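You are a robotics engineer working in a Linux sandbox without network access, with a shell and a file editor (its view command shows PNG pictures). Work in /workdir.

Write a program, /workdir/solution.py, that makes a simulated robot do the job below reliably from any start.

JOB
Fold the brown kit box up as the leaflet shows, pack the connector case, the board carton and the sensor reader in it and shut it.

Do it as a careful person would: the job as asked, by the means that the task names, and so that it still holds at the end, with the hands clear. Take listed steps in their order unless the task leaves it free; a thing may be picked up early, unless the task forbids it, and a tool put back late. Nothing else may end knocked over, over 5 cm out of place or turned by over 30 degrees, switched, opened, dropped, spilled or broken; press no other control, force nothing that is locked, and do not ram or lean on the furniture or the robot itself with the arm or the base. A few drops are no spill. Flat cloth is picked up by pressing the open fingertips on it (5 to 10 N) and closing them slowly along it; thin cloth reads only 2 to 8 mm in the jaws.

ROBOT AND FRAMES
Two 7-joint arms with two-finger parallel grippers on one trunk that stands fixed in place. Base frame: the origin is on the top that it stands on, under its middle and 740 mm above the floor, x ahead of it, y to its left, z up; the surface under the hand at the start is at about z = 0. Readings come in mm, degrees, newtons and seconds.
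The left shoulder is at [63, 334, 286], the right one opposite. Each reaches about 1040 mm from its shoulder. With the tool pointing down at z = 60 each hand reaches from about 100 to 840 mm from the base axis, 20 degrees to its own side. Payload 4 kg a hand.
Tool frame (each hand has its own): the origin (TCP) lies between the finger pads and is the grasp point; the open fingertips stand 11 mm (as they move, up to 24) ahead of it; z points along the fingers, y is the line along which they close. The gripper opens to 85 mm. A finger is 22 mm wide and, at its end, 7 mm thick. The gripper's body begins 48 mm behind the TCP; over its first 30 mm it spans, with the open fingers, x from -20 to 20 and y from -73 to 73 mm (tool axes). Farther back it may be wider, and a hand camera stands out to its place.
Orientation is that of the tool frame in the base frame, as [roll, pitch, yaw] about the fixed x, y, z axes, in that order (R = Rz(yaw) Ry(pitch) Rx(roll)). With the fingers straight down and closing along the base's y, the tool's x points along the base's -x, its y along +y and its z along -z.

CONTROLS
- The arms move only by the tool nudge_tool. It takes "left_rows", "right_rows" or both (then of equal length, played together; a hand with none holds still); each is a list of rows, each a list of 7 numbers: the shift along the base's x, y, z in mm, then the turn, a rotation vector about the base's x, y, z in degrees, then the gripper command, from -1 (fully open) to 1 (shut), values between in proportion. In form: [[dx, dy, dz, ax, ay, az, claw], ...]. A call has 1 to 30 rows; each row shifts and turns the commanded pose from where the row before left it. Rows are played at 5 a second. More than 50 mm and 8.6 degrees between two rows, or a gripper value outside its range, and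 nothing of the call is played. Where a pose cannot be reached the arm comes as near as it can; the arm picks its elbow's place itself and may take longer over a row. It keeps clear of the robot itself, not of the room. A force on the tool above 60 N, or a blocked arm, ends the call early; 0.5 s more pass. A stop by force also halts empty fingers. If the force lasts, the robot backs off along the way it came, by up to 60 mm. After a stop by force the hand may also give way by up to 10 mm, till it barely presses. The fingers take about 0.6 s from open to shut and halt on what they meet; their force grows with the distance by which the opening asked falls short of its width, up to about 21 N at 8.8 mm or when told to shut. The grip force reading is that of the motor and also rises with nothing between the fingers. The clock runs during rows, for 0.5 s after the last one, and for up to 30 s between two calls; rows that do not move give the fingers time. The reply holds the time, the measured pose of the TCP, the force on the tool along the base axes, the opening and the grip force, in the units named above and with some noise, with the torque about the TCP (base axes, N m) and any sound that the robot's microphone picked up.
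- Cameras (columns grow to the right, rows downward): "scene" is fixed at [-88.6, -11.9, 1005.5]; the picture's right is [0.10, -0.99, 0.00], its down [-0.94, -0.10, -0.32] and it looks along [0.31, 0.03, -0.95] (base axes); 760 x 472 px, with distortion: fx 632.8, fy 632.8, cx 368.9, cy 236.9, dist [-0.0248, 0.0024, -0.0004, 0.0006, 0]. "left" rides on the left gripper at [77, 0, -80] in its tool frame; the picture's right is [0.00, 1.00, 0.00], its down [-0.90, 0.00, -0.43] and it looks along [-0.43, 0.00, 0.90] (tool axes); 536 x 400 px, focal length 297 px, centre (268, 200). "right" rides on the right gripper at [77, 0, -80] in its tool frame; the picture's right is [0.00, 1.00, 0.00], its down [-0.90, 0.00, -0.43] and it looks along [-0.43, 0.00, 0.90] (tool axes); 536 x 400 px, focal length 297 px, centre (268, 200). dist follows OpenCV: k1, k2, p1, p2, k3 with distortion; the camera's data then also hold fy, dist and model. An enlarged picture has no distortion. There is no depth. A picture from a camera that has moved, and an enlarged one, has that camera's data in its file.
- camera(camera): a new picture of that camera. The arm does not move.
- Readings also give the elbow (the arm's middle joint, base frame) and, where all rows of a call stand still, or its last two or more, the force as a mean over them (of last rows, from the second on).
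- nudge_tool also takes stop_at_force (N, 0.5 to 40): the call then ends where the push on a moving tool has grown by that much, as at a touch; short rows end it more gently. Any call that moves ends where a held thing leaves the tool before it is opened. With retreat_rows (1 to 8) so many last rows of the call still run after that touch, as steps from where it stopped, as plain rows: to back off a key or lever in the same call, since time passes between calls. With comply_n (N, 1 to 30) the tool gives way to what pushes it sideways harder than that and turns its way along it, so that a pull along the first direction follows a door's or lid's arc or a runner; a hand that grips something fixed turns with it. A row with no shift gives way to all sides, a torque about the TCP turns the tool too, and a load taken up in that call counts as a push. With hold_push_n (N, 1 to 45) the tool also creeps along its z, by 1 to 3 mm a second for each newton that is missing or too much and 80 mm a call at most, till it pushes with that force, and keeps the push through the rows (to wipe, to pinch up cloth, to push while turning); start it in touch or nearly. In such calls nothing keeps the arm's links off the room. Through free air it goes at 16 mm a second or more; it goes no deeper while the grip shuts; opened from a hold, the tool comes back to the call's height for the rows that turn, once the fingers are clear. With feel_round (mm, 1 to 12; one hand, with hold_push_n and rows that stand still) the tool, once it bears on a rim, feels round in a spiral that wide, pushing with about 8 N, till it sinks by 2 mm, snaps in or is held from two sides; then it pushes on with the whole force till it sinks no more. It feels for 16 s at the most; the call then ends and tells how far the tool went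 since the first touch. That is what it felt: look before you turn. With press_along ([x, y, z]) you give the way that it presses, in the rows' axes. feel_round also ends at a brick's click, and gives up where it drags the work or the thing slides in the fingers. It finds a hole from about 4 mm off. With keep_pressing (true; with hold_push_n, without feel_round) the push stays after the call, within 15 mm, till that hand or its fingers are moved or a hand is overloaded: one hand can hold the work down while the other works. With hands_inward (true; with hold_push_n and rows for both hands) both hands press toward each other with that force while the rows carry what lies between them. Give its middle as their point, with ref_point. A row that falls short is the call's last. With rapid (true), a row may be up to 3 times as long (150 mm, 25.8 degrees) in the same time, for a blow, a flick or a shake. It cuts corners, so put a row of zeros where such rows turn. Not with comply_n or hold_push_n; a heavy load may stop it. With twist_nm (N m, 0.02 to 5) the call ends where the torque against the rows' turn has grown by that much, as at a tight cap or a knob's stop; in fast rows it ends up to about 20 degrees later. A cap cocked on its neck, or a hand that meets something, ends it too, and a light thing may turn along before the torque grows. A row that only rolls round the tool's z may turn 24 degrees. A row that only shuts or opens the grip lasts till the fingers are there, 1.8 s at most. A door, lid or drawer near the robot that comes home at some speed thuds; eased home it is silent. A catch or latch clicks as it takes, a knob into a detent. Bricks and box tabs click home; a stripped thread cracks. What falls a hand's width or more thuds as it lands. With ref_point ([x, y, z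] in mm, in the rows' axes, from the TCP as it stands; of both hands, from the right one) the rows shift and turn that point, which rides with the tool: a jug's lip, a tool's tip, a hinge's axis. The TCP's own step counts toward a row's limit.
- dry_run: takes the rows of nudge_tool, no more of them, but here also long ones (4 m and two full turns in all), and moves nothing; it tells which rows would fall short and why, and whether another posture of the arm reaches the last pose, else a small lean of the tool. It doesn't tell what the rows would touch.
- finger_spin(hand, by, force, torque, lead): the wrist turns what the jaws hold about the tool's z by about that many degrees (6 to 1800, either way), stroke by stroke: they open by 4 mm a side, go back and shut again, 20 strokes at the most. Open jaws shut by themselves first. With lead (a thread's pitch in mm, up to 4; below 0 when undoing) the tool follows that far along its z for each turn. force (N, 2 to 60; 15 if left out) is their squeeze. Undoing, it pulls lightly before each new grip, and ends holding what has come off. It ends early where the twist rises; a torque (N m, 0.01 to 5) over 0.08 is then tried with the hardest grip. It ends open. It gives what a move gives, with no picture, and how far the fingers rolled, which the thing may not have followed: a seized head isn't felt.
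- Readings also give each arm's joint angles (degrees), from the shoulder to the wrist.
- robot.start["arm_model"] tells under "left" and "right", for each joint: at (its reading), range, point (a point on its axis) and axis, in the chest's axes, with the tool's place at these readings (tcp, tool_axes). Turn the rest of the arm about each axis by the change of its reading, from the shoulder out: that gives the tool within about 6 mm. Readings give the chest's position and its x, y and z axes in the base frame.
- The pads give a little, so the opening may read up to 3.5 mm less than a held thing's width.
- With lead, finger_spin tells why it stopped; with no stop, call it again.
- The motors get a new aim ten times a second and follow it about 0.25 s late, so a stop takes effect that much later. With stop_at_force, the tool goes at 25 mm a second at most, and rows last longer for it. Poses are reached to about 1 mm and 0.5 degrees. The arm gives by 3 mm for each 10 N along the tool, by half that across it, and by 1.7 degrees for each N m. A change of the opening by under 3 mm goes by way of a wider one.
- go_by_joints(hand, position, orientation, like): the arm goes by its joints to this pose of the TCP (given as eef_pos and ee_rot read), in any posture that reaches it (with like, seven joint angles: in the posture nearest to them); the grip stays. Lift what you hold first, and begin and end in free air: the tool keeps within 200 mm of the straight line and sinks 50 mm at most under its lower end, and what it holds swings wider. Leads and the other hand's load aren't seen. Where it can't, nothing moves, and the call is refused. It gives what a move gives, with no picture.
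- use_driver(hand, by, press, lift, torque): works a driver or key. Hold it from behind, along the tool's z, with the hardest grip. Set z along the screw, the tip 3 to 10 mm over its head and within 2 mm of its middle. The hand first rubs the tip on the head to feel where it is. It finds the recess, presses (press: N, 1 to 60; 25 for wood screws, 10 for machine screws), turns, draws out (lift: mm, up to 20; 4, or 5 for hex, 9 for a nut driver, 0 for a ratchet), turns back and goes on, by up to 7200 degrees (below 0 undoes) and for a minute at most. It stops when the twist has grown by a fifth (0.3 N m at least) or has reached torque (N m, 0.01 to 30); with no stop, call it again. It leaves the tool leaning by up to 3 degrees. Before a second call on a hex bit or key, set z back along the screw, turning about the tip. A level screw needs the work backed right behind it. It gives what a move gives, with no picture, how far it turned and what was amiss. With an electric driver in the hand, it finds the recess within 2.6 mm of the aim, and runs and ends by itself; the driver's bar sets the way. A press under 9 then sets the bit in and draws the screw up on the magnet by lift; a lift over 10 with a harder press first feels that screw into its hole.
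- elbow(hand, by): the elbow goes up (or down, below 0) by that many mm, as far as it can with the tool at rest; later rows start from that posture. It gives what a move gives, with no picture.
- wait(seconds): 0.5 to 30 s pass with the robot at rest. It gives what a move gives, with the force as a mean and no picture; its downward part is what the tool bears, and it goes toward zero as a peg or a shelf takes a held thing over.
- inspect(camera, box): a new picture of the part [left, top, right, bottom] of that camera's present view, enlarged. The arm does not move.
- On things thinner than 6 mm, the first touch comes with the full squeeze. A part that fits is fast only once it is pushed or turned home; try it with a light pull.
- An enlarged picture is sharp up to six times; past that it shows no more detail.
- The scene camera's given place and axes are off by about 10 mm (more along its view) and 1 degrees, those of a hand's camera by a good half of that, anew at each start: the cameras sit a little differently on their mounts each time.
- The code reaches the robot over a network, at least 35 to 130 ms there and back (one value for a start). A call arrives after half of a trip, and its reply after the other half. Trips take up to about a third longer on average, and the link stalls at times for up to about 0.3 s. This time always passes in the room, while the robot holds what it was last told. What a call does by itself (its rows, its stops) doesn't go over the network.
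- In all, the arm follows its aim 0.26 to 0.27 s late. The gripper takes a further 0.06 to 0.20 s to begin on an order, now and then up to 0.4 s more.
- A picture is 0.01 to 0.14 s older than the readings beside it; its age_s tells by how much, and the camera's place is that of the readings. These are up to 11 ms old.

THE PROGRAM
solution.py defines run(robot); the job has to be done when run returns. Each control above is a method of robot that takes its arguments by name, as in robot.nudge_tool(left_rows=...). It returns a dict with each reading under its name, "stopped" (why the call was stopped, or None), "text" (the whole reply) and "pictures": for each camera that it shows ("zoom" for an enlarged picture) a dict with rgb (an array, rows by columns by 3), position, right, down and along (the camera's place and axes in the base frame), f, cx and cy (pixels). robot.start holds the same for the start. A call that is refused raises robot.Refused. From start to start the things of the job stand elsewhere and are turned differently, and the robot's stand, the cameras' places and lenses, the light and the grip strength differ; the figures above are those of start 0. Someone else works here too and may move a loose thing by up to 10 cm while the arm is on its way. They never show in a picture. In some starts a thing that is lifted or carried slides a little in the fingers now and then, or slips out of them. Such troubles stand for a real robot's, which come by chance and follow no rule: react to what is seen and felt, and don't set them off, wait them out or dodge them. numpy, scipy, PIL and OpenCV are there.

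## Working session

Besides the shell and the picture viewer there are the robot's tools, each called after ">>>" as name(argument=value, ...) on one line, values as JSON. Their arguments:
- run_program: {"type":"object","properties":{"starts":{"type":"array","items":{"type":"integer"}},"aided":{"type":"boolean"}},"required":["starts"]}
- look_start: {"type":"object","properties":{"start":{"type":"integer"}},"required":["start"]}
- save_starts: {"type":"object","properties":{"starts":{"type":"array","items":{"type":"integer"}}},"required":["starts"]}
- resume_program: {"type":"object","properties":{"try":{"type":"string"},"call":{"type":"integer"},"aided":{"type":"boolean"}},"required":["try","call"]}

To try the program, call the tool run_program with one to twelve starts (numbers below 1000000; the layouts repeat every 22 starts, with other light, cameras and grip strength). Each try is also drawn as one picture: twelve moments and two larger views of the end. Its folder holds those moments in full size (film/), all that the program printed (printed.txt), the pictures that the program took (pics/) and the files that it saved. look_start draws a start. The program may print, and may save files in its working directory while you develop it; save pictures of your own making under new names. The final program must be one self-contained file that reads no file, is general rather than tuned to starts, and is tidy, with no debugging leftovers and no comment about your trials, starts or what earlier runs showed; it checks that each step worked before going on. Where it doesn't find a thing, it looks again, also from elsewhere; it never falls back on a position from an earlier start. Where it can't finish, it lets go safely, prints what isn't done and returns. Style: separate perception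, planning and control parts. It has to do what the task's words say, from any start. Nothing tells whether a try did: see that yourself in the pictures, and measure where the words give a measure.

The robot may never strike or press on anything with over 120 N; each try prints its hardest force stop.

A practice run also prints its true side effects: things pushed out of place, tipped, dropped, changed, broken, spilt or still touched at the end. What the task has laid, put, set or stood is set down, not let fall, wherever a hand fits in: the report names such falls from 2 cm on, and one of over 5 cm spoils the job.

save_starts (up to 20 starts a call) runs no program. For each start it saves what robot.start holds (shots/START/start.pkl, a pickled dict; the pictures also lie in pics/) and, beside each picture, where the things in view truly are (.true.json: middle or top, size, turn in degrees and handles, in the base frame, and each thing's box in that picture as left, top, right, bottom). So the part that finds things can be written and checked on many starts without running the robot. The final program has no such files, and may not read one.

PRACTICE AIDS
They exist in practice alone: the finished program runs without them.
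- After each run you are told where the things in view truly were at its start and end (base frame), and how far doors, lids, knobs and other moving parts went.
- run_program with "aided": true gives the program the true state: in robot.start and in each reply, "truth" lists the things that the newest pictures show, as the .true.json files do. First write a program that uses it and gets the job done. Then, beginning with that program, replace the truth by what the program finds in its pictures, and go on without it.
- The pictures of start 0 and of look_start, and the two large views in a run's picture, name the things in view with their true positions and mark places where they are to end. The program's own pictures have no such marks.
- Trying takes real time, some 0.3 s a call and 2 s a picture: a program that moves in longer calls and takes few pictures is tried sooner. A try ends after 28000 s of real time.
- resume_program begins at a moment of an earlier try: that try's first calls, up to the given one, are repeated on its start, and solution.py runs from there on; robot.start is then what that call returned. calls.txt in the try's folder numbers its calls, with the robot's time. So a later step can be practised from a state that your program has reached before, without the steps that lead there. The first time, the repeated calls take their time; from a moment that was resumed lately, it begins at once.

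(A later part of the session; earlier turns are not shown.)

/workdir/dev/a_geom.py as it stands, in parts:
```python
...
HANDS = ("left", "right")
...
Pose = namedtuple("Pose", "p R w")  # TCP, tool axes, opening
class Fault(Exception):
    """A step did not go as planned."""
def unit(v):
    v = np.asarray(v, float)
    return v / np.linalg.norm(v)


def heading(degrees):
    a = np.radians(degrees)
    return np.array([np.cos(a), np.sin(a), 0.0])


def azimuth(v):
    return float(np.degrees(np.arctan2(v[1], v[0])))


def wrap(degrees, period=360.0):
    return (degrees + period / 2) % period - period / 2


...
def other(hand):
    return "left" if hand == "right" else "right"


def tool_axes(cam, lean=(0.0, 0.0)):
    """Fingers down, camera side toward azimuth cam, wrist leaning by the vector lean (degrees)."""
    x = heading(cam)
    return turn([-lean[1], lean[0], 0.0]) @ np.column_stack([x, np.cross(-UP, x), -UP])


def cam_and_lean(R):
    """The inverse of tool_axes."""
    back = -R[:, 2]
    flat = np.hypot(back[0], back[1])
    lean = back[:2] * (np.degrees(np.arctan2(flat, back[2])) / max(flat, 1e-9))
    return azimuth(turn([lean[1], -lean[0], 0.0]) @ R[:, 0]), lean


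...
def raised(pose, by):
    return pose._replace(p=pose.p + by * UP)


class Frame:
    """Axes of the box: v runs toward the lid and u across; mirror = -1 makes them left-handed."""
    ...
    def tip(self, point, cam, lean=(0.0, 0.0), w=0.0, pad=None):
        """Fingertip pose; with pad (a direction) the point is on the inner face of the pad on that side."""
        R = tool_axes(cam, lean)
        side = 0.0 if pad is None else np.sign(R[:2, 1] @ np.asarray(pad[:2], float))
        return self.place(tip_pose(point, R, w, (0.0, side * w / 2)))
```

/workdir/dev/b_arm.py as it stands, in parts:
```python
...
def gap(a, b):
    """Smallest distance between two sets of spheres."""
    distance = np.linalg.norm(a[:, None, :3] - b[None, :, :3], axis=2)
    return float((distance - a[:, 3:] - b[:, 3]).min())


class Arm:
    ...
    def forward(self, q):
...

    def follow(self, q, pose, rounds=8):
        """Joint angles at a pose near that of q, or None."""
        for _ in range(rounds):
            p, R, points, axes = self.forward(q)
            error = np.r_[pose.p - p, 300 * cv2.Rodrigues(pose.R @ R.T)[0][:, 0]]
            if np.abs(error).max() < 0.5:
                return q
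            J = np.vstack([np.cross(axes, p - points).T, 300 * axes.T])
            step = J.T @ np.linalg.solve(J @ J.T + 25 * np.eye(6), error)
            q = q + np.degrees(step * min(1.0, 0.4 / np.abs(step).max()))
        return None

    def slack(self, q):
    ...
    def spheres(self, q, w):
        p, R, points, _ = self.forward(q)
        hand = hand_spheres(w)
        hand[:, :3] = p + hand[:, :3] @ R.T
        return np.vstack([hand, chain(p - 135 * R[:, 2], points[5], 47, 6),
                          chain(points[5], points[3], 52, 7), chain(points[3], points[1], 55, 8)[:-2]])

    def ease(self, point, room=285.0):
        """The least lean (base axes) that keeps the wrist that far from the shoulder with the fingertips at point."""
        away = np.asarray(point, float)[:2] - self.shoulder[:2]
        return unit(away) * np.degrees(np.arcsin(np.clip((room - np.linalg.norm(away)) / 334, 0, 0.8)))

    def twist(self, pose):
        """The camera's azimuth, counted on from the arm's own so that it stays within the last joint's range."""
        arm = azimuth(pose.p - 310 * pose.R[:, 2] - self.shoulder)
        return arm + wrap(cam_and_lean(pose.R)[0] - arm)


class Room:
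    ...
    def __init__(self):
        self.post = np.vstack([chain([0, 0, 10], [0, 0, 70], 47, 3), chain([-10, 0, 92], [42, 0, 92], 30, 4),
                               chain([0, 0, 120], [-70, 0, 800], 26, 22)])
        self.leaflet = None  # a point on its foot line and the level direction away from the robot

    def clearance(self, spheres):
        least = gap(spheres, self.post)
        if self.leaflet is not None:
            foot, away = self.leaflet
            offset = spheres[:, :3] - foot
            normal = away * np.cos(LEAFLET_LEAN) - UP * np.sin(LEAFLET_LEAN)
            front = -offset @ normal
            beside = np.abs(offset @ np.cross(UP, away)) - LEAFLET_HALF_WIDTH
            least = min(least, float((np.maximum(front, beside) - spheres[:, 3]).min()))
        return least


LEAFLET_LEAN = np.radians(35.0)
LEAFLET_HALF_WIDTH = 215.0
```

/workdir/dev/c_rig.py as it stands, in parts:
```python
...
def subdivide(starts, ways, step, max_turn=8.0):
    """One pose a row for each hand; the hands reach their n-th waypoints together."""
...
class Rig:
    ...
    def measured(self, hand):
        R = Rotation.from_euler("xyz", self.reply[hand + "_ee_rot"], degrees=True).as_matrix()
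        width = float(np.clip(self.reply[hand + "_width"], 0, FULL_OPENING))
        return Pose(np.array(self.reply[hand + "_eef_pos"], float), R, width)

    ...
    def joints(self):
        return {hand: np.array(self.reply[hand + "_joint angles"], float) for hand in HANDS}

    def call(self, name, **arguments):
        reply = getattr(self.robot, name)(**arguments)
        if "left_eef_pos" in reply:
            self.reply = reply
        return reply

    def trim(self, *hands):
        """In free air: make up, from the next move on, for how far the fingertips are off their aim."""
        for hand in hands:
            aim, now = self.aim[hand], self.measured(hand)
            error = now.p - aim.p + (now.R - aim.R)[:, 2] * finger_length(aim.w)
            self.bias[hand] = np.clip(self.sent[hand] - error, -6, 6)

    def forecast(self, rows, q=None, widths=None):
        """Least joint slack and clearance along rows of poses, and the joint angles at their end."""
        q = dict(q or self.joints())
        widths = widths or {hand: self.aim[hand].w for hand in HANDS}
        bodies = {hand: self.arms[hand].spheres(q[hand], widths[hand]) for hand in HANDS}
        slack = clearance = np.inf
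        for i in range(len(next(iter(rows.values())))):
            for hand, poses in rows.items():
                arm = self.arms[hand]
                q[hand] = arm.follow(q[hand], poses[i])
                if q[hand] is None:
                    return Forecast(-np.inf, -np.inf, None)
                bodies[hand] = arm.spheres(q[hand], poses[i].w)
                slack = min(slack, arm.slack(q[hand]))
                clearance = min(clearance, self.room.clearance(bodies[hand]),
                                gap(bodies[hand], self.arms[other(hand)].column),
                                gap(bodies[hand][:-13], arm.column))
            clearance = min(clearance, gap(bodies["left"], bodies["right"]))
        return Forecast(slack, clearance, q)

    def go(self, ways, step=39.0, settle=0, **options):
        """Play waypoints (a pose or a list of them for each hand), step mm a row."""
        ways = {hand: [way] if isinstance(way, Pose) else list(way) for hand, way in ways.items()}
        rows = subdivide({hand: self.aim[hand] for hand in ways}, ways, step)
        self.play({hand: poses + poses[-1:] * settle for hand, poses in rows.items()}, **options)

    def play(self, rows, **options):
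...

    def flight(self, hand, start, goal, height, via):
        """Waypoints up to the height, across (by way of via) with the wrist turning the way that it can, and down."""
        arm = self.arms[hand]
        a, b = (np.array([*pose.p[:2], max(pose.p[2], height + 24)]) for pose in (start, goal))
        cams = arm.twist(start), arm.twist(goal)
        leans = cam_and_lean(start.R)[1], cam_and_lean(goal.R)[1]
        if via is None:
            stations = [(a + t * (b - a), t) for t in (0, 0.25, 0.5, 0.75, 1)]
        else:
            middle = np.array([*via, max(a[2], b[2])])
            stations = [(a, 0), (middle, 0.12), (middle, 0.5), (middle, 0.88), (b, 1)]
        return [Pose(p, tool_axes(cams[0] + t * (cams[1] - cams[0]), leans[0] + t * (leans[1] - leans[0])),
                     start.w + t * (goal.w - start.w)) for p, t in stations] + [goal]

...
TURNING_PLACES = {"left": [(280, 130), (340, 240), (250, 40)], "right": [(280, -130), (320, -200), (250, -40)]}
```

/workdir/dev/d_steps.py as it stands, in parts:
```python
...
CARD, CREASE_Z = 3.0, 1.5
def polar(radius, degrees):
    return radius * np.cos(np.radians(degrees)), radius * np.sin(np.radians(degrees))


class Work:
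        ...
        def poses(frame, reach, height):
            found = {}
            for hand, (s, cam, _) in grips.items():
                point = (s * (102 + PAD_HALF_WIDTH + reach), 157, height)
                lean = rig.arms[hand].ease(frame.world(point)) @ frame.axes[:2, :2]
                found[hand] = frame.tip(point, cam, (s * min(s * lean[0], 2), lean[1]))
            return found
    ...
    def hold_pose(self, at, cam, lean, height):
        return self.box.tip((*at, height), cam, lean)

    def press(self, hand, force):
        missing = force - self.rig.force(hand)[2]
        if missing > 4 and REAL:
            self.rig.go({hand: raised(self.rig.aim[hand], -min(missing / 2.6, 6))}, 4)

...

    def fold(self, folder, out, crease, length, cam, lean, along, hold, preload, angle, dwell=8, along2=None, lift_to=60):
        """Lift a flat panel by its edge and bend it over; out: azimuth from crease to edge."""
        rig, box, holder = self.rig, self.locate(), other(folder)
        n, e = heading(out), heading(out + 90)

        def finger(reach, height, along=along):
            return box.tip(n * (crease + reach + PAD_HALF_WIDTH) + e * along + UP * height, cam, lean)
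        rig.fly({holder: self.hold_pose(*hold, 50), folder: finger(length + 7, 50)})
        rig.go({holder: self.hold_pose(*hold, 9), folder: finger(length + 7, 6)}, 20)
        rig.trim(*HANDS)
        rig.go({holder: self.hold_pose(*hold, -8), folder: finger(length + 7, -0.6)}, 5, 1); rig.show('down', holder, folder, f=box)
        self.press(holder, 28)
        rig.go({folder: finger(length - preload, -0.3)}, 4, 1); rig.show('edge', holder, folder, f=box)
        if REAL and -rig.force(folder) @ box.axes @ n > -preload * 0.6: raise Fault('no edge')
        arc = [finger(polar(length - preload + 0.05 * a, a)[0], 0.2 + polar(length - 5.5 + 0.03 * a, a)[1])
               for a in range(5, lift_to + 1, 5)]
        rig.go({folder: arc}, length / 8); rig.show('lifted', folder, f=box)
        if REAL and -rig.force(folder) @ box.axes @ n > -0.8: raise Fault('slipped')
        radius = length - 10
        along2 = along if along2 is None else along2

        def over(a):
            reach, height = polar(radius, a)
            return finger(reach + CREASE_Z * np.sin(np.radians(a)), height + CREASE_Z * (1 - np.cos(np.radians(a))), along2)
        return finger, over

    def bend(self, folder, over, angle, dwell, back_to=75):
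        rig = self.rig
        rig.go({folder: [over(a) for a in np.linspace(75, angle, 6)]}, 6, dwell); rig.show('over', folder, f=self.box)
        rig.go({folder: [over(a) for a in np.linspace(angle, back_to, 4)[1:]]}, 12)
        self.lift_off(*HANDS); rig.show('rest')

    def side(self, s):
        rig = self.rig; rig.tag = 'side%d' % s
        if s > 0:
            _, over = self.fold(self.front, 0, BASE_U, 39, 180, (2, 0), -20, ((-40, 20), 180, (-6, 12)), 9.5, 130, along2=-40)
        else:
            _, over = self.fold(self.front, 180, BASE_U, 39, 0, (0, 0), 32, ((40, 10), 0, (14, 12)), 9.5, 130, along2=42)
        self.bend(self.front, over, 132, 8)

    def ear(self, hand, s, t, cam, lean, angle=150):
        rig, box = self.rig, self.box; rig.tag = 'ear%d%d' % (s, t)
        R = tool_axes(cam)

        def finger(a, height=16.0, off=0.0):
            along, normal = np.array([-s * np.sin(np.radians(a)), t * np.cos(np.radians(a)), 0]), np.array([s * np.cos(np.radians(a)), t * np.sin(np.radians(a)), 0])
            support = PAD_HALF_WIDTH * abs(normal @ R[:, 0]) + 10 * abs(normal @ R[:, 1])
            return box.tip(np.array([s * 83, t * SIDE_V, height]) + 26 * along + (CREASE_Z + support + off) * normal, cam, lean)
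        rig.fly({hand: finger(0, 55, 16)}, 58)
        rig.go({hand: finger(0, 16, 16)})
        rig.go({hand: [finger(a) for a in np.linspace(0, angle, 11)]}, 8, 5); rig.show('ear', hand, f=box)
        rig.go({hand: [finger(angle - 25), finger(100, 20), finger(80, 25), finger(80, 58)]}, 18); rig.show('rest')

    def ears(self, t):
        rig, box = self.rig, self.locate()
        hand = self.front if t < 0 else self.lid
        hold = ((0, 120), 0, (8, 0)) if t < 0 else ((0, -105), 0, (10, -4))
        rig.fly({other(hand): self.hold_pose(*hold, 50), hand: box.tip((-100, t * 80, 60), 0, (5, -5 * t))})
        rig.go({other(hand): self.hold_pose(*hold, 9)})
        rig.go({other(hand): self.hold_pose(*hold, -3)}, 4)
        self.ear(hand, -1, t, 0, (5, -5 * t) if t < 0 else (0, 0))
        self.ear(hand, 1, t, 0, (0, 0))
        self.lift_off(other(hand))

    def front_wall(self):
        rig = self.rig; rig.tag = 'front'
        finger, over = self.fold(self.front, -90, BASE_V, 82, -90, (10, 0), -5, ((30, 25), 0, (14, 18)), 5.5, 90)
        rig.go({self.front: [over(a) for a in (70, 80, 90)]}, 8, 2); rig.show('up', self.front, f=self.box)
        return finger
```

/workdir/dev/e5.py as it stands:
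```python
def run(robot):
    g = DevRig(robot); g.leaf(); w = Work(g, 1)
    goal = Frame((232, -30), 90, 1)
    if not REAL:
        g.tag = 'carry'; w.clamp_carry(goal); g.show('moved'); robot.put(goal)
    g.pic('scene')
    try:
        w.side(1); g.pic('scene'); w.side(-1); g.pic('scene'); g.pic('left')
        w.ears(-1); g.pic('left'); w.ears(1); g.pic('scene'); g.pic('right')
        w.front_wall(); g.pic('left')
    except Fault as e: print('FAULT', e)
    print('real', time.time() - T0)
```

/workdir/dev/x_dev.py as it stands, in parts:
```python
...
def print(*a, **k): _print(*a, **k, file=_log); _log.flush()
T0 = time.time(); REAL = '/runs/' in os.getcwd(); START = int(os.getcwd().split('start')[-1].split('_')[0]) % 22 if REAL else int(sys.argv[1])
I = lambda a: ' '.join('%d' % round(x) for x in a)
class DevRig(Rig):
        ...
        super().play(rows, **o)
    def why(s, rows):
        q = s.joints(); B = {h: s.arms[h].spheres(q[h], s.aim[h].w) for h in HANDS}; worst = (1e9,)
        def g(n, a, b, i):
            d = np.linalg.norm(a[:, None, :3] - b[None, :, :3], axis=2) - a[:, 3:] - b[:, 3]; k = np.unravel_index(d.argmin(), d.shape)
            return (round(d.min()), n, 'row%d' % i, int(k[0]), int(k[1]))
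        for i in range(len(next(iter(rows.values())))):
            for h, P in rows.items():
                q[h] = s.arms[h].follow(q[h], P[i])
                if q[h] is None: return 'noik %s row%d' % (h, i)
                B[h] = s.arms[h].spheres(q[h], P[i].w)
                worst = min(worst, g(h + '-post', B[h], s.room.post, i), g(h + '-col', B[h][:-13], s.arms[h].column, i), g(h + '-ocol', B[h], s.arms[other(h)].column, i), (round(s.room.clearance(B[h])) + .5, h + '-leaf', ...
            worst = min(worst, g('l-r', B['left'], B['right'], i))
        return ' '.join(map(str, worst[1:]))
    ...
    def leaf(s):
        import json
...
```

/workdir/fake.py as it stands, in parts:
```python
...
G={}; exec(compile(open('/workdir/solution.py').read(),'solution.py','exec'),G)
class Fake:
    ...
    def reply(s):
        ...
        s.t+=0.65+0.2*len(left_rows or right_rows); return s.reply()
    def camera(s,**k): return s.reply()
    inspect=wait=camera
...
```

```bash
cd /workdir
python3 - <<'E'
s=open('dev/b_arm.py').read()
s=s.replace('''    def follow(self, q, pose, rounds=8):
        """Joint angles at a pose near that of q, or None."""
        for _ in range(rounds):
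            p, R, points, axes = self.forward(q)
            error = np.r_[pose.p - p, 300 * cv2.Rodrigues(pose.R @ R.T)[0][:, 0]]
            if np.abs(error).max() < 0.5:
                return q
            J = np.vstack([np.cross(axes, p - points).T, 300 * axes.T])
            step = J.T @ np.linalg.solve(J @ J.T + 25 * np.eye(6), error)
            q = q + np.degrees(step * min(1.0, 0.4 / np.abs(step).max()))
        return None
''','''    def follow(self, q, pose, rounds=10, mobility=1.0):
        """Joint angles at a pose near that of q, or None."""
        for _ in range(rounds):
            p, R, points, axes = self.forward(q)
            error = np.r_[pose.p - p, 300 * cv2.Rodrigues(pose.R @ R.T)[0][:, 0]]
            if np.abs(error).max() < 0.5:
                return q
            J = np.vstack([np.cross(axes, p - points).T, 300 * axes.T]) * mobility
            step = mobility * (J.T @ np.linalg.solve(J @ J.T + 25 * np.eye(6), error))
            q = q + np.degrees(step * min(1.0, 0.4 / np.abs(step).max()))
        return None

    def posture(self, pose):
        """Joint angles at a pose with the elbow up and the forearm hardly twisted, or None."""
        wrist = pose.p - WRIST * pose.R[:, 2] - self.shoulder
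        span, side = np.linalg.norm(wrist), self.axes[0, 2]
        if not 200 < span < UPPER_ARM + FOREARM - 5:
            return None
        inner = np.degrees(np.arccos((UPPER_ARM ** 2 + span ** 2 - FOREARM ** 2) / (2 * UPPER_ARM * span)))
        q2 = np.degrees(np.arccos(wrist[2] / span)) - inner
        q4 = np.degrees(np.arccos((span ** 2 - UPPER_ARM ** 2 - FOREARM ** 2) / (2 * UPPER_ARM * FOREARM)))
        cam, lean = cam_and_lean(pose.R)
        seed = np.array([side * azimuth(wrist), q2, 0, q4, 0, 180 - q2 - q4 + lean @ unit(wrist[:2]),
                         side * wrap(cam - azimuth(wrist))])
        return self.follow(seed, pose, 30, np.array([1, 1, 0.6, 1, 1, 1, 2]))
''')
s=s.replace("pose.p - 310 * pose.R","pose.p - WRIST * pose.R")
s=s.replace('''        least = gap(spheres, self.post)
''','''        high = spheres[spheres[:, 2] + spheres[:, 3] > LAMP_UNDERSIDE]
        least = min(gap(spheres, self.post), (LAMP_DISTANCE - high[:, :3] @ LAMP_DIRECTION - high[:, 3]).min(initial=np.inf))
''')
s=s.replace("LEAFLET_HALF_WIDTH = 215.0","LEAFLET_HALF_WIDTH = 215.0\nLAMP_DIRECTION, LAMP_DISTANCE, LAMP_UNDERSIDE = heading(-42), 392.0, 440.0\nUPPER_ARM, FOREARM, WRIST = 421.0, 314.0, 310.0")
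open('dev/b_arm.py','w').write(s)
s=open('dev/c_rig.py').read()
a=s.index('    def flight(')
s=s[:a]+'''    def swing(self, hand, pose, q):
        """Move one arm by its joints."""
        self.call("go_by_joints", hand=hand, position=[float(a) for a in pose.p], like=[float(a) for a in q],
                  orientation=[float(a) for a in Rotation.from_matrix(pose.R).as_euler("xyz", degrees=True)])
        self.aim[hand] = pose._replace(w=self.aim[hand].w)
        self.bias[hand] = self.sent[hand] = np.zeros(3)
        if self.reply["stopped"]:
            self.aim[hand] = self.measured(hand)._replace(w=self.aim[hand].w)
            raise Fault(self.reply["stopped"])

    def fly(self, goals, height=70.0):
        """Take the hands through free air, with the fingertips at least at that height, to the goals."""
        def aloft(pose):
            return raised(pose, max(0.0, height + 24 - pose.p[2]))
        self.bias.update({hand: np.zeros(3) for hand in goals})
        above = {hand: aloft(goal) for hand, goal in goals.items()}
        postures = {hand: self.arms[hand].posture(pose) for hand, pose in above.items()}
        if any(q is None for q in postures.values()):
            raise Fault("a pose is out of reach")
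        rows = subdivide(self.aim, {hand: [aloft(self.aim[hand]), above[hand], goals[hand]] for hand in goals}, 39.0)
        slack, clearance, q = self.forecast(rows)
        if slack > 2 and clearance > 5 and all(np.abs(q[h] - postures[h])[[0, 2]].max() < 10 for h in goals):
            return self.play(rows)
        if any(self.aim[hand].p[2] < height + 22 for hand in goals):
            self.go({hand: aloft(self.aim[hand]) for hand in goals})
        widths = {hand: max(self.aim[hand].w, goals.get(hand, self.aim[hand]).w) for hand in HANDS}
        for hand, pose, q in route(self.arms, self.room, self.joints(), self.aim, above, widths, height):
            self.swing(hand, pose, q)
        self.go(goals)

'''
s=s.replace("""                clearance = min(clearance, self.room.clearance(bodies[hand]),
                                gap(bodies[hand], self.arms[other(hand)].column),
                                gap(bodies[hand][:-13], arm.column))
""","""                clearance = min(clearance, own_clearance(self.arms, self.room, hand, bodies[hand]))
""")
open('dev/c_rig.py','w').write(s)
open('dev/b_arm.py','a').write('''TURNING_PLACES = [(270, 140), (200, 60), (330, 230)]  # for the left hand; mirrored for the right


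def own_clearance(arms, room, hand, body):
    """Distance of an arm from all that stands still."""
    return min(room.clearance(body), gap(body, arms[other(hand)].column), gap(body[:-13], arms[hand].column))


def route(arms, room, q, starts, goals, widths, height):
    """Joint moves (hand, pose, angles), one arm at a time, that take the hands to their goals with room to spare."""
    stops, detours, sweeps = {}, {}, {}
    for hand in HANDS:
        stops[hand, "start"] = starts[hand], q[hand]
        detours[hand] = [[]]
        goal = goals.get(hand, starts[hand])
        stops[hand, "goal"] = goal, arms[hand].posture(goal) if hand in goals else q[hand]
        for k, (x, y) in enumerate(TURNING_PLACES):
            place = np.array([x, y if hand == "left" else -y, height + 50])
            for name, pose in (("out", starts[hand]), ("in", goal)):
                via = Pose(place, tool_axes(cam_and_lean(pose.R)[0], arms[hand].ease(place)), pose.w)
                stops[hand, (name, k)] = via, arms[hand].posture(via)
            detours[hand] += [[("out", k)], [("in", k)], [("out", k), ("in", k)]]

    def sweep(hand, a, b):
        if (hand, a, b) not in sweeps:
            qa, qb = stops[hand, a][1], stops[hand, b][1]
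            if qa is None or qb is None or arms[hand].slack(qb) < 1 and b != "goal":
                sweeps[hand, a, b] = -np.inf, []
            else:
                count = int(np.abs((qb - qa) * [1, 1, 1, 1, 0.5, 0.7, 0.3]).max() / 4) + 2
                bodies = [arms[hand].spheres(angles, widths[hand]) for angles in np.linspace(qa, qb, count)]
                sweeps[hand, a, b] = min(min(own_clearance(arms, room, hand, body),
                                             (body[:, 2] - body[:, 3]).min() - height + 30) for body in bodies[1:]), bodies
        return sweeps[hand, a, b]

    plans = []
    for first in goals:
        second = other(first)
        for a, b in itertools.product(detours[first], detours[second] if second in goals else [[]]):
            a = [(first, name) for name in a + ["goal"]]
            b = [(second, name) for name in b + ["goal"]] if second in goals else []
            plans += [a + b] + ([a[:-1] + b + a[-1:]] if len(a) > 1 and b else [])
    best = -np.inf, None
    for plan in sorted(plans, key=len):
        at, score = {hand: "start" for hand in HANDS}, np.inf
        for hand, name in plan:
            own, bodies = sweep(hand, at[hand], name)
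            score = min(score, own)
            if score > best[0]:
                still = arms[other(hand)].spheres(stops[other(hand), at[other(hand)]][1], widths[other(hand)])
                score = min([score] + [gap(body, still) for body in bodies[1:]])
            if score <= best[0]:
                break
            at[hand] = name
        else:
            best = score + 1, plan
            if score > 6:
                break
    if best[0] < -3:
        raise Fault("no free way for the hands")
    return [(hand, *stops[hand, name]) for hand, name in best[1]]

''')
s=open('dev/x_dev.py').read()
s=s.replace("    def why(s","""    def swing(s, h, pose, q):
        t = s.reply['time']; super().swing(h, pose, q)
        d = np.abs(s.joints()[h] - q).max()
        if d > 5 or not REAL or VERBOSE: print('  swing', s.tag, h[0], I(pose.p), '|', I(q), '| dq %.0f dt %.1f' % (d, s.reply['time'] - t))
    def why(s""").replace("I = lambda","VERBOSE = True\nI = lambda").replace("'-leaf'","'-leaf/lamp'")
open('dev/x_dev.py','w').write(s)
s=open('fake.py').read()
s=s.replace("    def camera(","""    def go_by_joints(s,hand,position,orientation,like):
        s.q[hand]=np.array(like); s.cmd[hand]=G['Pose'](np.array(position),Rotation.from_euler('xyz',orientation,degrees=True).as_matrix(),s.cmd[hand].w); s.t+=3; return s.reply()
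    def camera(""")
open('fake.py','w').write(s)
s=open('dev/d_steps.py').read()
s=s.replace("finger(length + 7, -0.6)}","finger(length + 7, -2.2)}").replace("finger(length - preload, -0.3)}","finger(length - preload, -3)}").replace("0.2 + polar(length - 5.5","-1.5 + polar(length - 5.5").replace("self.hold_pose(*hold, -8)","self.hold_pose(*hold, -10)").replace("missing / 2.6","missing / 2.2")
open('dev/d_steps.py','w').write(s)
E
./mk.sh a_geom.py b_arm.py c_rig.py x_dev.py d_steps.py e5.py; time python3 fake.py 6
```

```text
Traceback (most recent call last):
  File "/workdir/fake.py", line 35, in <module>
    r=Fake(int(sys.argv[1])); G[sys.argv[2] if len(sys.argv)>2 else 'run'](r); print('sim time',round(r.t))
                              ~~~~~~~~~~~~~~~~~~~~~~~~~~~~~~~~~~~~~~~~~~~~^^^
  File "solution.py", line 634, in run
    g.tag = 'carry'; w.clamp_carry(goal); g.show('moved'); robot.put(goal)
                     ~~~~~~~~~~~~~^^^^^^
  File "solution.py", line 534, in clamp_carry
    rig.fly(poses(box, 8, 40), 110)
    ~~~~~~~^^^^^^^^^^^^^^^^^^^^^^^^
  File "solution.py", line 431, in fly
    for hand, pose, q in route(self.arms, self.room, self.joints(), self.aim, above, widths, height):
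                         ~~~~~^^^^^^^^^^^^^^^^^^^^^^^^^^^^^^^^^^^^^^^^^^^^^^^^^^^^^^^^^^^^^^^^^^^^^^
  File "solution.py", line 293, in route
    raise Fault("no free way for the hands")
Fault: no free way for the hands

real	0m2.853s
user	0m2.669s
sys	0m0.215s
```

```bash
cd /workdir && python3 - <<'E'
s=open('dev/b_arm.py').read()
s=s.replace("(LAMP_DISTANCE - high","(self.lamp - high").replace("        self.leaflet = None","        self.lamp = LAMP_DISTANCE\n        self.leaflet = None")
open('dev/b_arm.py','w').write(s)
s=open('dev/d_steps.py').read()
s=s.replace("        rig.fly(poses(box, 8, 40), 110)\n","        rig.room.lamp = 480; rig.fly(poses(box, 8, 40), 110); rig.room.lamp = LAMP_DISTANCE\n")
open('dev/d_steps.py','w').write(s)
E
./mk.sh a_geom.py b_arm.py c_rig.py x_dev.py d_steps.py e5.py; time python3 fake.py 6
```

```text
  swing carry r 322 -70 134 | 45 22 0 116 0 42 -125 | dq 0 dt 3.0
  swing carry l 280 168 134 | 36 13 0 130 0 38 44 | dq 0 dt 3.0
  !carry #7 clear 11 slack 6 | l 92 35 26 138 -33 26 -37 | r 47 51 -20 86 22 46 -75 right-leaf/lamp row11
  swing side1 l 190 -5 94 | 72 21 2 133 3 12 107 | dq 0 dt 3.0
  swing side1 r 366 -50 94 | 41 32 0 108 -2 42 140 | dq 0 dt 3.0
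  !side1 #16 clear 9 slack 8 | l 72 35 3 137 3 -5 107 | r 41 40 -1 111 -2 30 140 left-post row3 3 6
  !side1 #21 clear 10 slack 9 | l 72 27 3 135 3 5 107 | r 42 27 0 116 -2 38 139 left-post row0 3 6
  swing side-1 l 270 140 120 | 42 15 0 131 0 33 138 | dq 0 dt 3.0
  swing side-1 r 98 -62 94 | 82 18 0 136 0 26 -81 | dq 0 dt 3.0
  swing side-1 l 278 -15 94 | 39 32 -7 112 -23 40 -26 | dq 0 dt 3.0
  !side-1 #28 clear 9 slack 6 | l 37 40 -9 114 -25 30 -22 | r 82 30 0 139 0 10 -81 right-post row2 9 6
  !side-1 #29 clear 9 slack 6 | l 37 43 -10 115 -26 27 -21 | r 82 32 0 139 0 9 -81 right-post row0 9 6
  !ear1-1 #44 clear 11 slack 13 | r 36 28 -2 121 2 31 -40 right-leaf/lamp row5
  !ear1-1 #50 clear 8 slack 11 | r 28 24 -11 134 -10 28 -29 | l 74 24 4 127 -8 35 -64 right-leaf/lamp row4
  !ear1-1 #51 clear -9 slack 9 | r 28 32 -11 136 -11 18 -27 right-leaf/lamp row1
  !ear1-1 #52 clear -14 slack 9 | r 28 34 -11 136 -11 16 -27 right-leaf/lamp row2
  !ear11 #61 clear -10 slack 9 | r 28 26 -11 135 -11 26 -28 right-leaf/lamp row0
  swing front l 268 2 94 | 31 30 -11 120 -33 33 -13 | dq 0 dt 3.0
  swing front r 231 -187 94 | 31 19 -2 137 -9 33 -115 | dq 0 dt 3.0
  !front #67 clear 6 slack 7 | l 30 33 -12 121 -34 30 -11 | r 31 22 -2 138 -10 29 -114 right-leaf/lamp row0
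  !front #68 clear -3 slack 5 | l 29 39 -15 122 -36 23 -6 | r 29 31 -4 140 -11 18 -112 right-leaf/lamp row2
  !front #69 clear -8 slack 5 | l 27 43 -17 122 -37 19 -4 | r 29 33 -4 140 -12 16 -111 right-leaf/lamp row3
  !front #70 clear -6 slack 5 | r 31 33 -4 139 -12 16 -113 right-leaf/lamp row0
  !front #71 clear 4 slack 6 | r 39 22 -1 132 -11 35 -121 right-leaf/lamp row0
real 4.83872389793396
sim time 129
real	0m5.699s
user	0m5.805s
sys	0m0.097s
```

```bash
cd /workdir && python3 - <<'E'
s=open('dev/b_arm.py').read()
s=s.replace('''        return self.follow(seed, pose, 30, np.array([1, 1, 0.6, 1, 1, 1, 2]))
''','''        q = self.follow(seed, pose, 30, np.array([1, 1, 0.6, 1, 1, 1, 2]))
        for _ in range(8):
            if q is None or self.forward(q)[2][3] @ LAMP_DIRECTION < LAMP_DISTANCE - 95:
                break
            q = self.follow(q + [0, 0, 7, 0, 0, 0, 0], pose, 30, np.array([1, 1, 0, 1, 1, 1, 2]))
        return q
''').replace("with the elbow up and the forearm hardly twisted, or None","with the elbow up, but swung clear of the lamp, or None")
open('dev/b_arm.py','w').write(s)
E
./mk.sh a_geom.py b_arm.py c_rig.py x_dev.py d_steps.py e5.py; time python3 fake.py 6
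```

```text
  swing carry r 322 -70 134 | 45 22 0 116 0 42 -125 | dq 0 dt 3.0
  swing carry l 280 168 134 | 36 13 0 130 0 38 44 | dq 0 dt 3.0
  !carry #7 clear 11 slack 6 | l 92 35 26 138 -33 26 -37 | r 47 51 -20 86 22 46 -75 right-leaf/lamp row11
  swing side1 l 190 -5 94 | 72 21 2 133 3 12 107 | dq 0 dt 3.0
  swing side1 r 366 -50 94 | 46 32 7 109 -7 42 145 | dq 0 dt 3.0
  !side1 #16 clear 9 slack 8 | l 72 35 3 137 3 -5 107 | r 45 40 5 111 -9 31 147 left-post row3 3 6
  !side1 #21 clear 10 slack 9 | l 72 27 3 135 3 5 107 | r 48 27 7 116 -7 39 144 left-post row0 3 6
  swing side-1 l 270 140 120 | 42 15 0 131 0 33 138 | dq 0 dt 3.0
  swing side-1 r 98 -62 94 | 82 18 0 136 0 26 -81 | dq 0 dt 3.0
  swing side-1 l 278 -15 94 | 39 32 -7 112 -23 40 -26 | dq 0 dt 3.0
  !side-1 #28 clear 9 slack 6 | l 37 40 -9 114 -25 30 -22 | r 82 30 0 139 0 10 -81 right-post row2 9 6
  !side-1 #29 clear 9 slack 6 | l 37 43 -10 115 -26 27 -21 | r 82 32 0 139 0 9 -81 right-post row0 9 6
  !ear1-1 #44 clear 11 slack 13 | r 36 28 -2 121 2 31 -40 right-leaf/lamp row5
  swing ear1-1 r 236 -137 94 | 40 20 4 133 -19 34 -19 | dq 0 dt 3.0
  swing ear1-1 l 134 48 94 | 71 23 -1 126 -5 37 -68 | dq 0 dt 3.0
  !ear1-1 #55 clear 11 slack 9 | r 34 34 -3 136 -26 17 -11 right-leaf/lamp row2
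  swing front l 268 2 94 | 31 30 -11 120 -33 33 -13 | dq 0 dt 3.0
  swing front r 231 -187 94 | 42 19 12 137 -16 35 -106 | dq 0 dt 3.0
  !front #70 clear 11 slack 7 | l 30 33 -12 121 -34 30 -11 | r 41 22 11 138 -19 30 -103 right-leaf/lamp row0
  !front #71 clear 8 slack 5 | l 29 39 -15 122 -36 23 -6 | r 36 31 5 140 -25 19 -97 right-leaf/lamp row1
  !front #72 clear 8 slack 5 | l 27 43 -17 122 -37 19 -4 | r 35 33 4 140 -26 17 -97 right-leaf/lamp row3
  !front #73 clear 10 slack 5 | r 38 33 4 139 -26 18 -98 right-leaf/lamp row0
real 4.717995882034302
sim time 135
real	0m5.848s
user	0m5.613s
sys	0m0.179s
```

>>> resume_program(try="018_start6", call=8, aided=true)

```text
start 6: the program ran to its end; ended at 154 s after 58 calls; force stops 0; side effects: none; picture: runs/021_start6/film.png
truly, at the start (base frame, mm): brown kit box middle [146.0, 22.0, 2.0], turned -80.0 degrees; connector case middle [3.0, 176.0, 9.0], turned -16.0 degrees; brown kit box inside top [147.0, 22.0, 3.0], turned -80.0 degrees; board carton middle [238.0, 309.0, 9.0], turned 127.0 degrees; sensor reader middle [267.0, -304.0, 9.0], turned -68.0 degrees; box leaflet middle [483.0, -78.0, 133.0], turned -97.0 degrees; brown kit box right lid wing middle [308.0, -38.0, 2.0], turned to 0.0 degrees (shut 90.0, open 0.0); brown kit box lid flap middle [357.0, 57.0, 2.0], turned to 0.0 degrees (shut 90.0, open 0.0); brown kit box lid middle [291.0, 46.0, 2.0], turned to -0.0 degrees (shut 90.0, open 0.0); brown kit box right back ear middle [236.0, -60.0, 2.0], turned to 0.0 degrees (shut 90.0, open 0.0); brown kit box back wall middle [221.0, 35.0, 2.0], turned to -0.0 degrees (shut 90.0, open 0.0); brown kit box left lid wing middle [279.0, 132.0, 2.0], turned to 0.0 degrees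 (shut 90.0, open 0.0); brown kit box right side middle [162.0, -73.0, 2.0], turned to 0.0 degrees (shut 90.0, open 0.0); hub hood middle [245.0, 725.0, 40.0], turned -90.0 degrees; brown kit box left back ear middle [204.0, 129.0, 2.0], turned to 0.0 degrees (shut 90.0, open 0.0)
truly, at the end (base frame, mm): brown kit box middle [254.0, -10.0, 2.0], turned 4.0 degrees; connector case middle [3.0, 176.0, 9.0], turned -16.0 degrees; brown kit box inside top [254.0, -9.0, 3.0], turned 4.0 degrees; board carton middle [238.0, 309.0, 9.0], turned 127.0 degrees; sensor reader middle [267.0, -304.0, 9.0], turned -68.0 degrees; brown kit box wall top middle [261.0, -109.0, 2.0], turned to -0.1 degrees (shut 90.0, open 0.0); brown kit box inner wall middle [263.0, -132.0, 2.0], turned to 0.4 degrees (shut 90.0, open 0.0); brown kit box front wall middle [259.0, -86.0, 2.0], turned to -0.3 degrees (shut 90.0, open 0.0); brown kit box back wall middle [248.0, 66.0, 2.0], turned to 0.1 degrees (shut 90.0, open 0.0); brown kit box left front ear middle [182.0, -92.0, 23.0], turned to 21.7 degrees (shut 90.0, open 0.0); brown kit box right side middle [348.0, -3.0, 9.0], turned to 21.5 degrees (shut 90.0, open 0.0); brown kit box right lid wing middle [328.0, 145.0, 2.0], turned to 1.4 degrees (shut 90.0, open 0.0); brown kit box right front ear middle [354.0, -81.0, 9.0], turned to -0.0 degrees (shut 90.0, open 0.0); brown kit box lid middle [243.0, 136.0, 2.0], turned to 0.0 degrees (shut 90.0, open 0.0); brown kit box left back ear middle [183.0, 43.0, 29.0], turned to 76.4 degrees (shut 90.0, open 0.0); brown kit box left side middle [168.0, -17.0, 19.0], turned to 61.2 degrees (shut 90.0, open 0.0)
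truly, parts that move: brown kit box right lid wing turns from 90 (shut) to 0 (open) degrees: 0 at the start, 0 to 1.4 on the way, 1.4 at the end; brown kit box lid flap turns from 90 (shut) to 0 (open) degrees: 0 at the start, 0 to 0.3 on the way, 0.3 at the end; brown kit box lid turns from 90 (shut) to 0 (open) degrees: -0 at the start, -0.3 to 0.1 on the way, 0 at the end; brown kit box right back ear turns from 90 (shut) to 0 (open) degrees: 0 at the start, -1.5 to 0.7 on the way, -1.5 at the end; brown kit box back wall turns from 90 (shut) to 0 (open) degrees: -0 at the start, -0.1 to 2.5 on the way, 0.1 at the end; brown kit box left lid wing turns from 90 (shut) to 0 (open) degrees: 0 at the start, 0 to 1.2 on the way, 1.2 at the end; brown kit box right side turns from 90 (shut) to 0 (open) degrees: 0 at the start, -0.1 to 53.7 on the way, 21.5 at the end; brown kit box left back ear turns from 90 (shut) to 0 (open) degrees: 0 at the start, 0 to 143.5 on the way, 76.4 at the end
```

```bash
cd /workdir && cat runs/021*/log.txt | cut -c1-200
```

```text
  swing side1 l 191 -6 94 | 71 21 2 133 3 12 107 | dq 1 dt 9.5
  swing side1 r 367 -51 94 | 46 32 7 108 -7 42 145 | dq 0 dt 10.6
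down #7 t=48 l e[-0.3  1.5 10.8] F[ 1.2  7.1 30.5] w0 r e[-0.3 -1.3  2.1] F[-0.5  0.7  1.9] w0  | 233 -31 2 y0 t0
edge #8 t=50 l e[-0.3  1.5 10.8] F[ 0.2  8.  30.4] w0 r e[ 8.8 -1.2  2.8] F[10.5 -1.6  4.3] w0  | 233 -31 2 y0 t0
lifted #9 t=53 r e[ 4.6 -0.7  3.6] F[ 7.1 -0.4  3.4] w0 rs=54 | 233 -31 1 y0 t0
over #10 t=57 r e[-0.6 -1.3 -0.3] F[-0.5  0.5  0.1] w0 rs=23 | 233 -31 1 y0 t0
rest #12 t=60 rs=23 | 233 -31 2 y0 t0
  swing side-1 l 270 140 120 | 42 15 0 131 0 33 138 | dq 1 dt 2.5
  swing side-1 r 100 -63 94 | 81 18 0 136 0 26 -81 | dq 2 dt 12.2
  swing side-1 l 279 -16 94 | 39 32 -7 112 -23 40 -26 | dq 0 dt 9.1
down #20 t=89 l e[ 0.   0.2 10.9] F[-4.9  8.3 31.9] w0 r e[ 0.1 -0.2  2.2] F[-0.4 -2.   6.7] w0 rs=23 | 233 -31 1 y0 t0
edge #21 t=91 l e[ 0.3  0.1 10.9] F[-3.5  7.6 31.7] w0 r e[-9.  -0.1  3.1] F[-22.3  -0.6  13.2] w0 rs=23 | 233 -31 2 y0 t0
lifted #22 t=94 r e[-3.5 -2.2 -0.7] F[-4.6 -1.4  3.2] w0 ls=56 rs=23 | 236 -33 1 y1 t0
over #23 t=98 r e[-2.2 -0.3  0. ] F[-2.  -0.7  3.3] w0 ls=122 rs=23 | 236 -33 1 y1 t0
rest #25 t=100 ls=66 rs=23 | 236 -34 2 y1 t0
ear #33 t=112 r e[ -4.4 -12.8  -0.8] F[ -7.5 -20.6   5.5] w0 bw=2 fw=-9 iw=3 lfe=46 ls=101 rs=23? wt=4 | 248 -12 4 y2 t3
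rest #34 t=114 iw=3? lfe=22 ls=66 rs=23? | 254 -10 2 y4 t0
ear #37 t=122 r e[ 0.5  1.2 -0.4] F[ 0.1 -0.3  0.2] w0 lfe=22? ls=66? rs=23 | 254 -10 2 y4 t0
rest #38 t=123 lfe=22? ls=66? rs=23? | 254 -10 2 y4 t0
  swing ear1-1 r 266 -116 94 | 40 24 4 127 -17 37 -18 | dq 1 dt 2.2
  swing ear1-1 l 151 61 94 | 67 23 -1 128 -5 36 -68 | dq 0 dt 2.3
ear #49 t=140 l e[-0.7  0.6 -0.3] F[ 0.5 -0.6  0.3] w0 lbe=144 lfe=22 ls=62 rs=23 | 254 -10 2 y4 t0
rest #50 t=142 lbe=76 lfe=22 ls=61 rs=23 | 254 -10 2 y4 t0
ear #53 t=150 l e[ 0.3  0.5 -0.7] F[0.  0.3 0.8] w0 lbe=76 lfe=22 ls=61 rs=22 | 254 -10 2 y4 t0
rest #54 t=152 lbe=76 lfe=22 ls=61 rs=22 | 254 -10 2 y4 t0
FAULT no free way for the hands
real 195.26135396957397
```

```bash
cd /workdir
python3 - <<'E'
s=open('dev/d_steps.py').read()
s=s.replace("radius = length - 10","radius = 0.64 * length").replace("np.linspace(75, angle, 6)","np.linspace(70, angle, 7)")
s=s.replace("def fold(self, folder, out, crease, length, cam, lean, along, hold, preload, angle, dwell=8, along2=None, lift_to=60):","def fold(self, folder, out, crease, length, cam, lean, along, hold, preload, sink, along2=None, lift_to=60):")
s=s.replace("finger(length + 7, -2.2)}","finger(length + 7, -min(sink, 2))}").replace("finger(length - preload, -3)}","finger(length - preload, -sink)}").replace("-1.5 + polar(length - 5.5","1.5 - sink + polar(length - 5.5")
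s=s.replace("9.5, 130, along2=-40","9.5, 3, along2=-40").replace("9.5, 130, along2=42","6.5, 1, along2=42").replace("5.5, 90)","5, 1.5)")
s=s.replace("height + CREASE_Z * (1 - np.cos(np.radians(a))), along2)","height + CREASE_Z * (1 - np.cos(np.radians(a))),\n                          np.interp(a, (75, 110), (along, along2)))")
s=s.replace("self.bend(self.front, over, 132, 8)","self.bend(self.front, over, 140, 10)")
s=s.replace("+ 26 * along","+ np.interp(a, (0, 90), (35, 29)) * along").replace("def ear(self, hand, s, t, cam, lean, angle=150)","def ear(self, hand, s, t, cam, lean, angle=155)")
s=s.replace("self.ear(hand, -1, t, 0, (5, -5 * t) if t < 0 else (0, 0))","self.ear(hand, -1, t, 0, (-3, 10) if t < 0 else (-6, 0))").replace("self.ear(hand, 1, t, 0, (0, 0))","self.ear(hand, 1, t, 0, (6, 0))")
s=s.replace("hand: box.tip((-100, t * 80, 60), 0, (5, -5 * t))})","hand: box.tip((-112, t * 88, 60), 0, (-3, 10) if t < 0 else (-6, 0))})")
s=s.replace("rig.go({hand: finger(0, 16, 16)})","rig.go({hand: finger(0, 16, 16)}, 25); rig.trim(hand)")
open('dev/d_steps.py','w').write(s)
s=open('dev/x_dev.py').read()
s=s.replace("VERBOSE = True","VERBOSE = False")
open('dev/x_dev.py','w').write(s)
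E
./mk.sh a_geom.py b_arm.py c_rig.py x_dev.py d_steps.py e5.py; python3 fake.py 6 | grep -v swing | tail -n +5; sed -n 9,15p runs/021_start6/calls.txt
```

```text
  !side-1 #29 clear 9 slack 6 | l 37 43 -10 115 -26 27 -21 | r 82 32 0 139 0 9 -81 right-post row0 9 6
FAULT no free way for the hands
real 2.6297619342803955
sim time 80
9 21.6 s camera
10 22.7 s nudge_tool
11 32.2 s go_by_joints
12 42.8 s go_by_joints
13 44.5 s nudge_tool
14 46.6 s nudge_tool
15 48.3 s nudge_tool
```

```bash
cd /workdir && cat > /tmp/d.py <<'E'
import sys; sys.argv=['x','6']; sys.path.insert(0,'/workdir')
from fake import *
globals().update(G)
r=Fake(6); g=DevRig(r); g.leaf(); f=Frame((232,-30),90,1)
for lean in [(-3,10),(0,10),(0,8),(-3,13)]:
  for z in (16,70):
    P=f.tip((-112,-88,z),0,lean); q=g.arms['right'].posture(P); print(lean,z,q, None if q is None else own_clearance(g.arms,g.room,'right',g.arms['right'].spheres(q,0)))
E
python3 /tmp/d.py
```

```text
(-3, 10) 16 [ 83.5  29.3   3.6 138.4   7.7  21.9 -87.6] 45.18131699511372
(-3, 10) 70 [ 82.   19.1   1.5 135.4   7.1  35.1 -86.7] 60.75746934983758
(0, 10) 16 [ 78.5  29.4   1.7 137.8   3.6  22.6 -80.4] 48.27875172925657
(0, 10) 70 [ 77.9  19.4   0.8 134.8   3.3  35.6 -80. ] 63.35973946119351
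(0, 8) 16 [ 77.9  28.6   1.7 139.7   3.1  19.5 -79.4] 50.08912318259898
(0, 8) 70 [ 77.3  18.2   0.7 136.6   2.9  33.  -79.1] 65.68725300814671
(-3, 13) 16 [ 83.7  30.6   3.1 135.5   7.7  26.5 -88.1] 42.69262037917203
(-3, 13) 70 [ 82.5  21.    1.5 132.7   7.1  38.8 -87. ] 57.27508358120255
```

```bash
cd /workdir && sed -i "s/except Fault as e: print('FAULT', e)/except Fault as e:\n        import traceback; print('FAULT', e, [(f.name, f.lineno) for f in traceback.extract_tb(e.__traceback__)][1:4], {h: I(g.aim[h].p) for h in HANDS})/" dev/e5.py && ./mk.sh a_geom.py b_arm.py c_rig.py x_dev.py d_steps.py e5.py; python3 fake.py 6 | tail -n 6
```

```text
  swing side-1 l 278 -15 94 | 39 32 -7 112 -23 40 -26 | dq 0 dt 3.0
  !side-1 #28 clear 9 slack 6 | l 37 40 -9 114 -25 30 -22 | r 82 30 0 139 0 10 -81 right-post row2 9 6
  !side-1 #29 clear 9 slack 6 | l 37 43 -10 115 -26 27 -21 | r 82 32 0 139 0 9 -81 right-post row0 9 6
FAULT no free way for the hands [('ears', 628), ('ear', 615), ('fly', 437)] {'left': '235 90 22', 'right': '175 -97 83'}
real 2.2915821075439453
sim time 80
```

```bash
cd /workdir && sed -i "s/self.ear(hand, 1, t, 0, (6, 0))/self.ear(hand, 1, t, 90 * t, (5, 0))/; s/((0, -105), 0, (10, -4))/((0, -105), -90, (10, -2))/" dev/d_steps.py && ./mk.sh a_geom.py b_arm.py c_rig.py x_dev.py d_steps.py e5.py; python3 fake.py 6 | tail -n +13 | cut -c1-150
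```

```text
FAULT no free way for the hands [('ears', 628), ('ear', 615), ('fly', 437)] {'left': '235 90 22', 'right': '175 -97 83'}
real 2.206615447998047
sim time 80
```

```bash
cd /workdir && python3 - <<'E'
s=open('dev/b_arm.py').read()
a=s.index("        high = spheres[");b=s.index("        if self.leaflet is not None")
s=s[:a]+'''        above = spheres[:, 2] - LAMP_UNDERSIDE
        short = self.lamp - spheres[:, :3] @ LAMP_DIRECTION
        lamp = np.where(above > 0, short - LAMP_LEAN * above, np.hypot(np.maximum(short, 0), above))
        least = min(gap(spheres, self.post), (lamp - spheres[:, 3]).min())
'''+s[b:]
s=s.replace("LAMP_DIRECTION, LAMP_DISTANCE, LAMP_UNDERSIDE = heading(-42), 392.0, 440.0","LAMP_DIRECTION, LAMP_DISTANCE, LAMP_UNDERSIDE, LAMP_LEAN = heading(-42), 425.0, 455.0, 0.18").replace("LAMP_DISTANCE - 95","LAMP_DISTANCE - 125")
open('dev/b_arm.py','w').write(s)
E
sed -i 's/rig.room.lamp = 480/rig.room.lamp = 500/' dev/d_steps.py; ./mk.sh a_geom.py b_arm.py c_rig.py x_dev.py d_steps.py e5.py; python3 fake.py 6 | tail -n +13 | cut -c1-150
```

```text
  swing ear1-1 r 236 -136 94 | 42 21 4 132 -16 35 -114 | dq 0 dt 3.0
  swing ear1-1 l 117 58 94 | 87 19 3 135 11 26 -94 | dq 0 dt 3.0
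  swing ear11 l 345 58 82 | 40 32 -1 111 -4 41 -128 | dq 0 dt 3.0
  swing front l 268 2 94 | 31 30 -11 120 -33 33 -13 | dq 0 dt 3.0
  swing front r 231 -187 94 | 37 19 5 137 -12 34 -110 | dq 0 dt 3.0
  !front #72 clear 8 slack 5 | l 29 39 -15 122 -36 23 -6 | r 33 31 1 140 -18 18 -104 right-leaf/lamp row2
  !front #73 clear 4 slack 5 | l 27 43 -17 122 -37 19 -4 | r 32 33 0 140 -19 16 -104 right-leaf/lamp row3
  !front #74 clear 7 slack 5 | r 34 33 0 139 -19 17 -106 right-leaf/lamp row0
real 3.249973773956299
sim time 143
```

>>> resume_program(try="021_start6", call=13, aided=true)

```text
start 6: the program ran to its end; ended at 180 s after 63 calls; force stops 0; side effects: kit box is still touched; kit box right back ear is still touched; picture: runs/022_start6/film.png
truly, at the start (base frame, mm): brown kit box middle [146.0, 22.0, 2.0], turned -80.0 degrees; connector case middle [3.0, 176.0, 9.0], turned -16.0 degrees; brown kit box inside top [147.0, 22.0, 3.0], turned -80.0 degrees; board carton middle [238.0, 309.0, 9.0], turned 127.0 degrees; sensor reader middle [267.0, -304.0, 9.0], turned -68.0 degrees; box leaflet middle [483.0, -78.0, 133.0], turned -97.0 degrees; brown kit box right lid wing middle [308.0, -38.0, 2.0], turned to 0.0 degrees (shut 90.0, open 0.0); brown kit box lid flap middle [357.0, 57.0, 2.0], turned to 0.0 degrees (shut 90.0, open 0.0); brown kit box lid middle [291.0, 46.0, 2.0], turned to -0.0 degrees (shut 90.0, open 0.0); brown kit box right back ear middle [236.0, -60.0, 2.0], turned to 0.0 degrees (shut 90.0, open 0.0); brown kit box back wall middle [221.0, 35.0, 2.0], turned to -0.0 degrees (shut 90.0, open 0.0); brown kit box left lid wing middle [279.0, 132.0, 2.0], turned to 0.0 degrees (shut 90.0, open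 0.0); brown kit box right side middle [162.0, -73.0, 2.0], turned to 0.0 degrees (shut 90.0, open 0.0); hub hood middle [245.0, 725.0, 40.0], turned -90.0 degrees; brown kit box left back ear middle [204.0, 129.0, 2.0], turned to 0.0 degrees (shut 90.0, open 0.0)
truly, at the end (base frame, mm): brown kit box middle [245.0, -11.0, 1.0], turned -2.0 degrees; connector case middle [3.0, 176.0, 9.0], turned -16.0 degrees; brown kit box inside top [245.0, -9.0, 3.0], turned -2.0 degrees; board carton middle [238.0, 309.0, 9.0], turned 127.0 degrees; sensor reader middle [267.0, -304.0, 9.0], turned -68.0 degrees; brown kit box right back ear middle [305.0, 43.0, 24.0], turned to 83.2 degrees (shut 90.0, open 0.0); brown kit box back wall middle [248.0, 66.0, 2.0], turned to 0.4 degrees (shut 90.0, open 0.0); brown kit box right side middle [324.0, -14.0, 21.0], turned to 81.5 degrees (shut 90.0, open 0.0); brown kit box inner wall middle [240.0, -132.0, 5.0], turned to -1.4 degrees (shut 90.0, open 0.0); brown kit box wall top middle [241.0, -110.0, 4.0], turned to 3.2 degrees (shut 90.0, open 0.0); brown kit box front wall middle [242.0, -87.0, 2.0], turned to 2.4 degrees (shut 90.0, open 0.0); brown kit box left back ear middle [182.0, 48.0, 28.0], turned to 81.8 degrees (shut 90.0, open 0.0); brown kit box left front ear middle [170.0, -80.0, 25.0], turned to 37.3 degrees (shut 90.0, open 0.0); brown kit box right front ear middle [301.0, -78.0, 24.0], turned to 59.9 degrees (shut 90.0, open 0.0); brown kit box left side middle [160.0, -7.0, 19.0], turned to 64.2 degrees (shut 90.0, open 0.0); brown kit box lid middle [251.0, 136.0, 2.0], turned to -0.1 degrees (shut 90.0, open 0.0)
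truly, parts that move: brown kit box right lid wing turns from 90 (shut) to 0 (open) degrees: 0 at the start, 0 to 0.8 on the way, 0.7 at the end; brown kit box lid flap turns from 90 (shut) to 0 (open) degrees: 0 at the start, 0 to 0.5 on the way, 0.5 at the end; brown kit box lid turns from 90 (shut) to 0 (open) degrees: -0 at the start, -0.1 to 0.1 on the way, -0.1 at the end; brown kit box right back ear turns from 90 (shut) to 0 (open) degrees: 0 at the start, -0.3 to 153.3 on the way, 83.2 at the end; brown kit box back wall turns from 90 (shut) to 0 (open) degrees: -0 at the start, -0.1 to 1.8 on the way, 0.4 at the end; brown kit box left lid wing turns from 90 (shut) to 0 (open) degrees: 0 at the start, 0 to 0.7 on the way, 0.7 at the end; brown kit box right side turns from 90 (shut) to 0 (open) degrees: 0 at the start, 0 to 133.1 on the way, 81.5 at the end; brown kit box left back ear turns from 90 (shut) to 0 (open) degrees: 0 at the start, 0 to 153.2 on the way, 81.8 at the end
```

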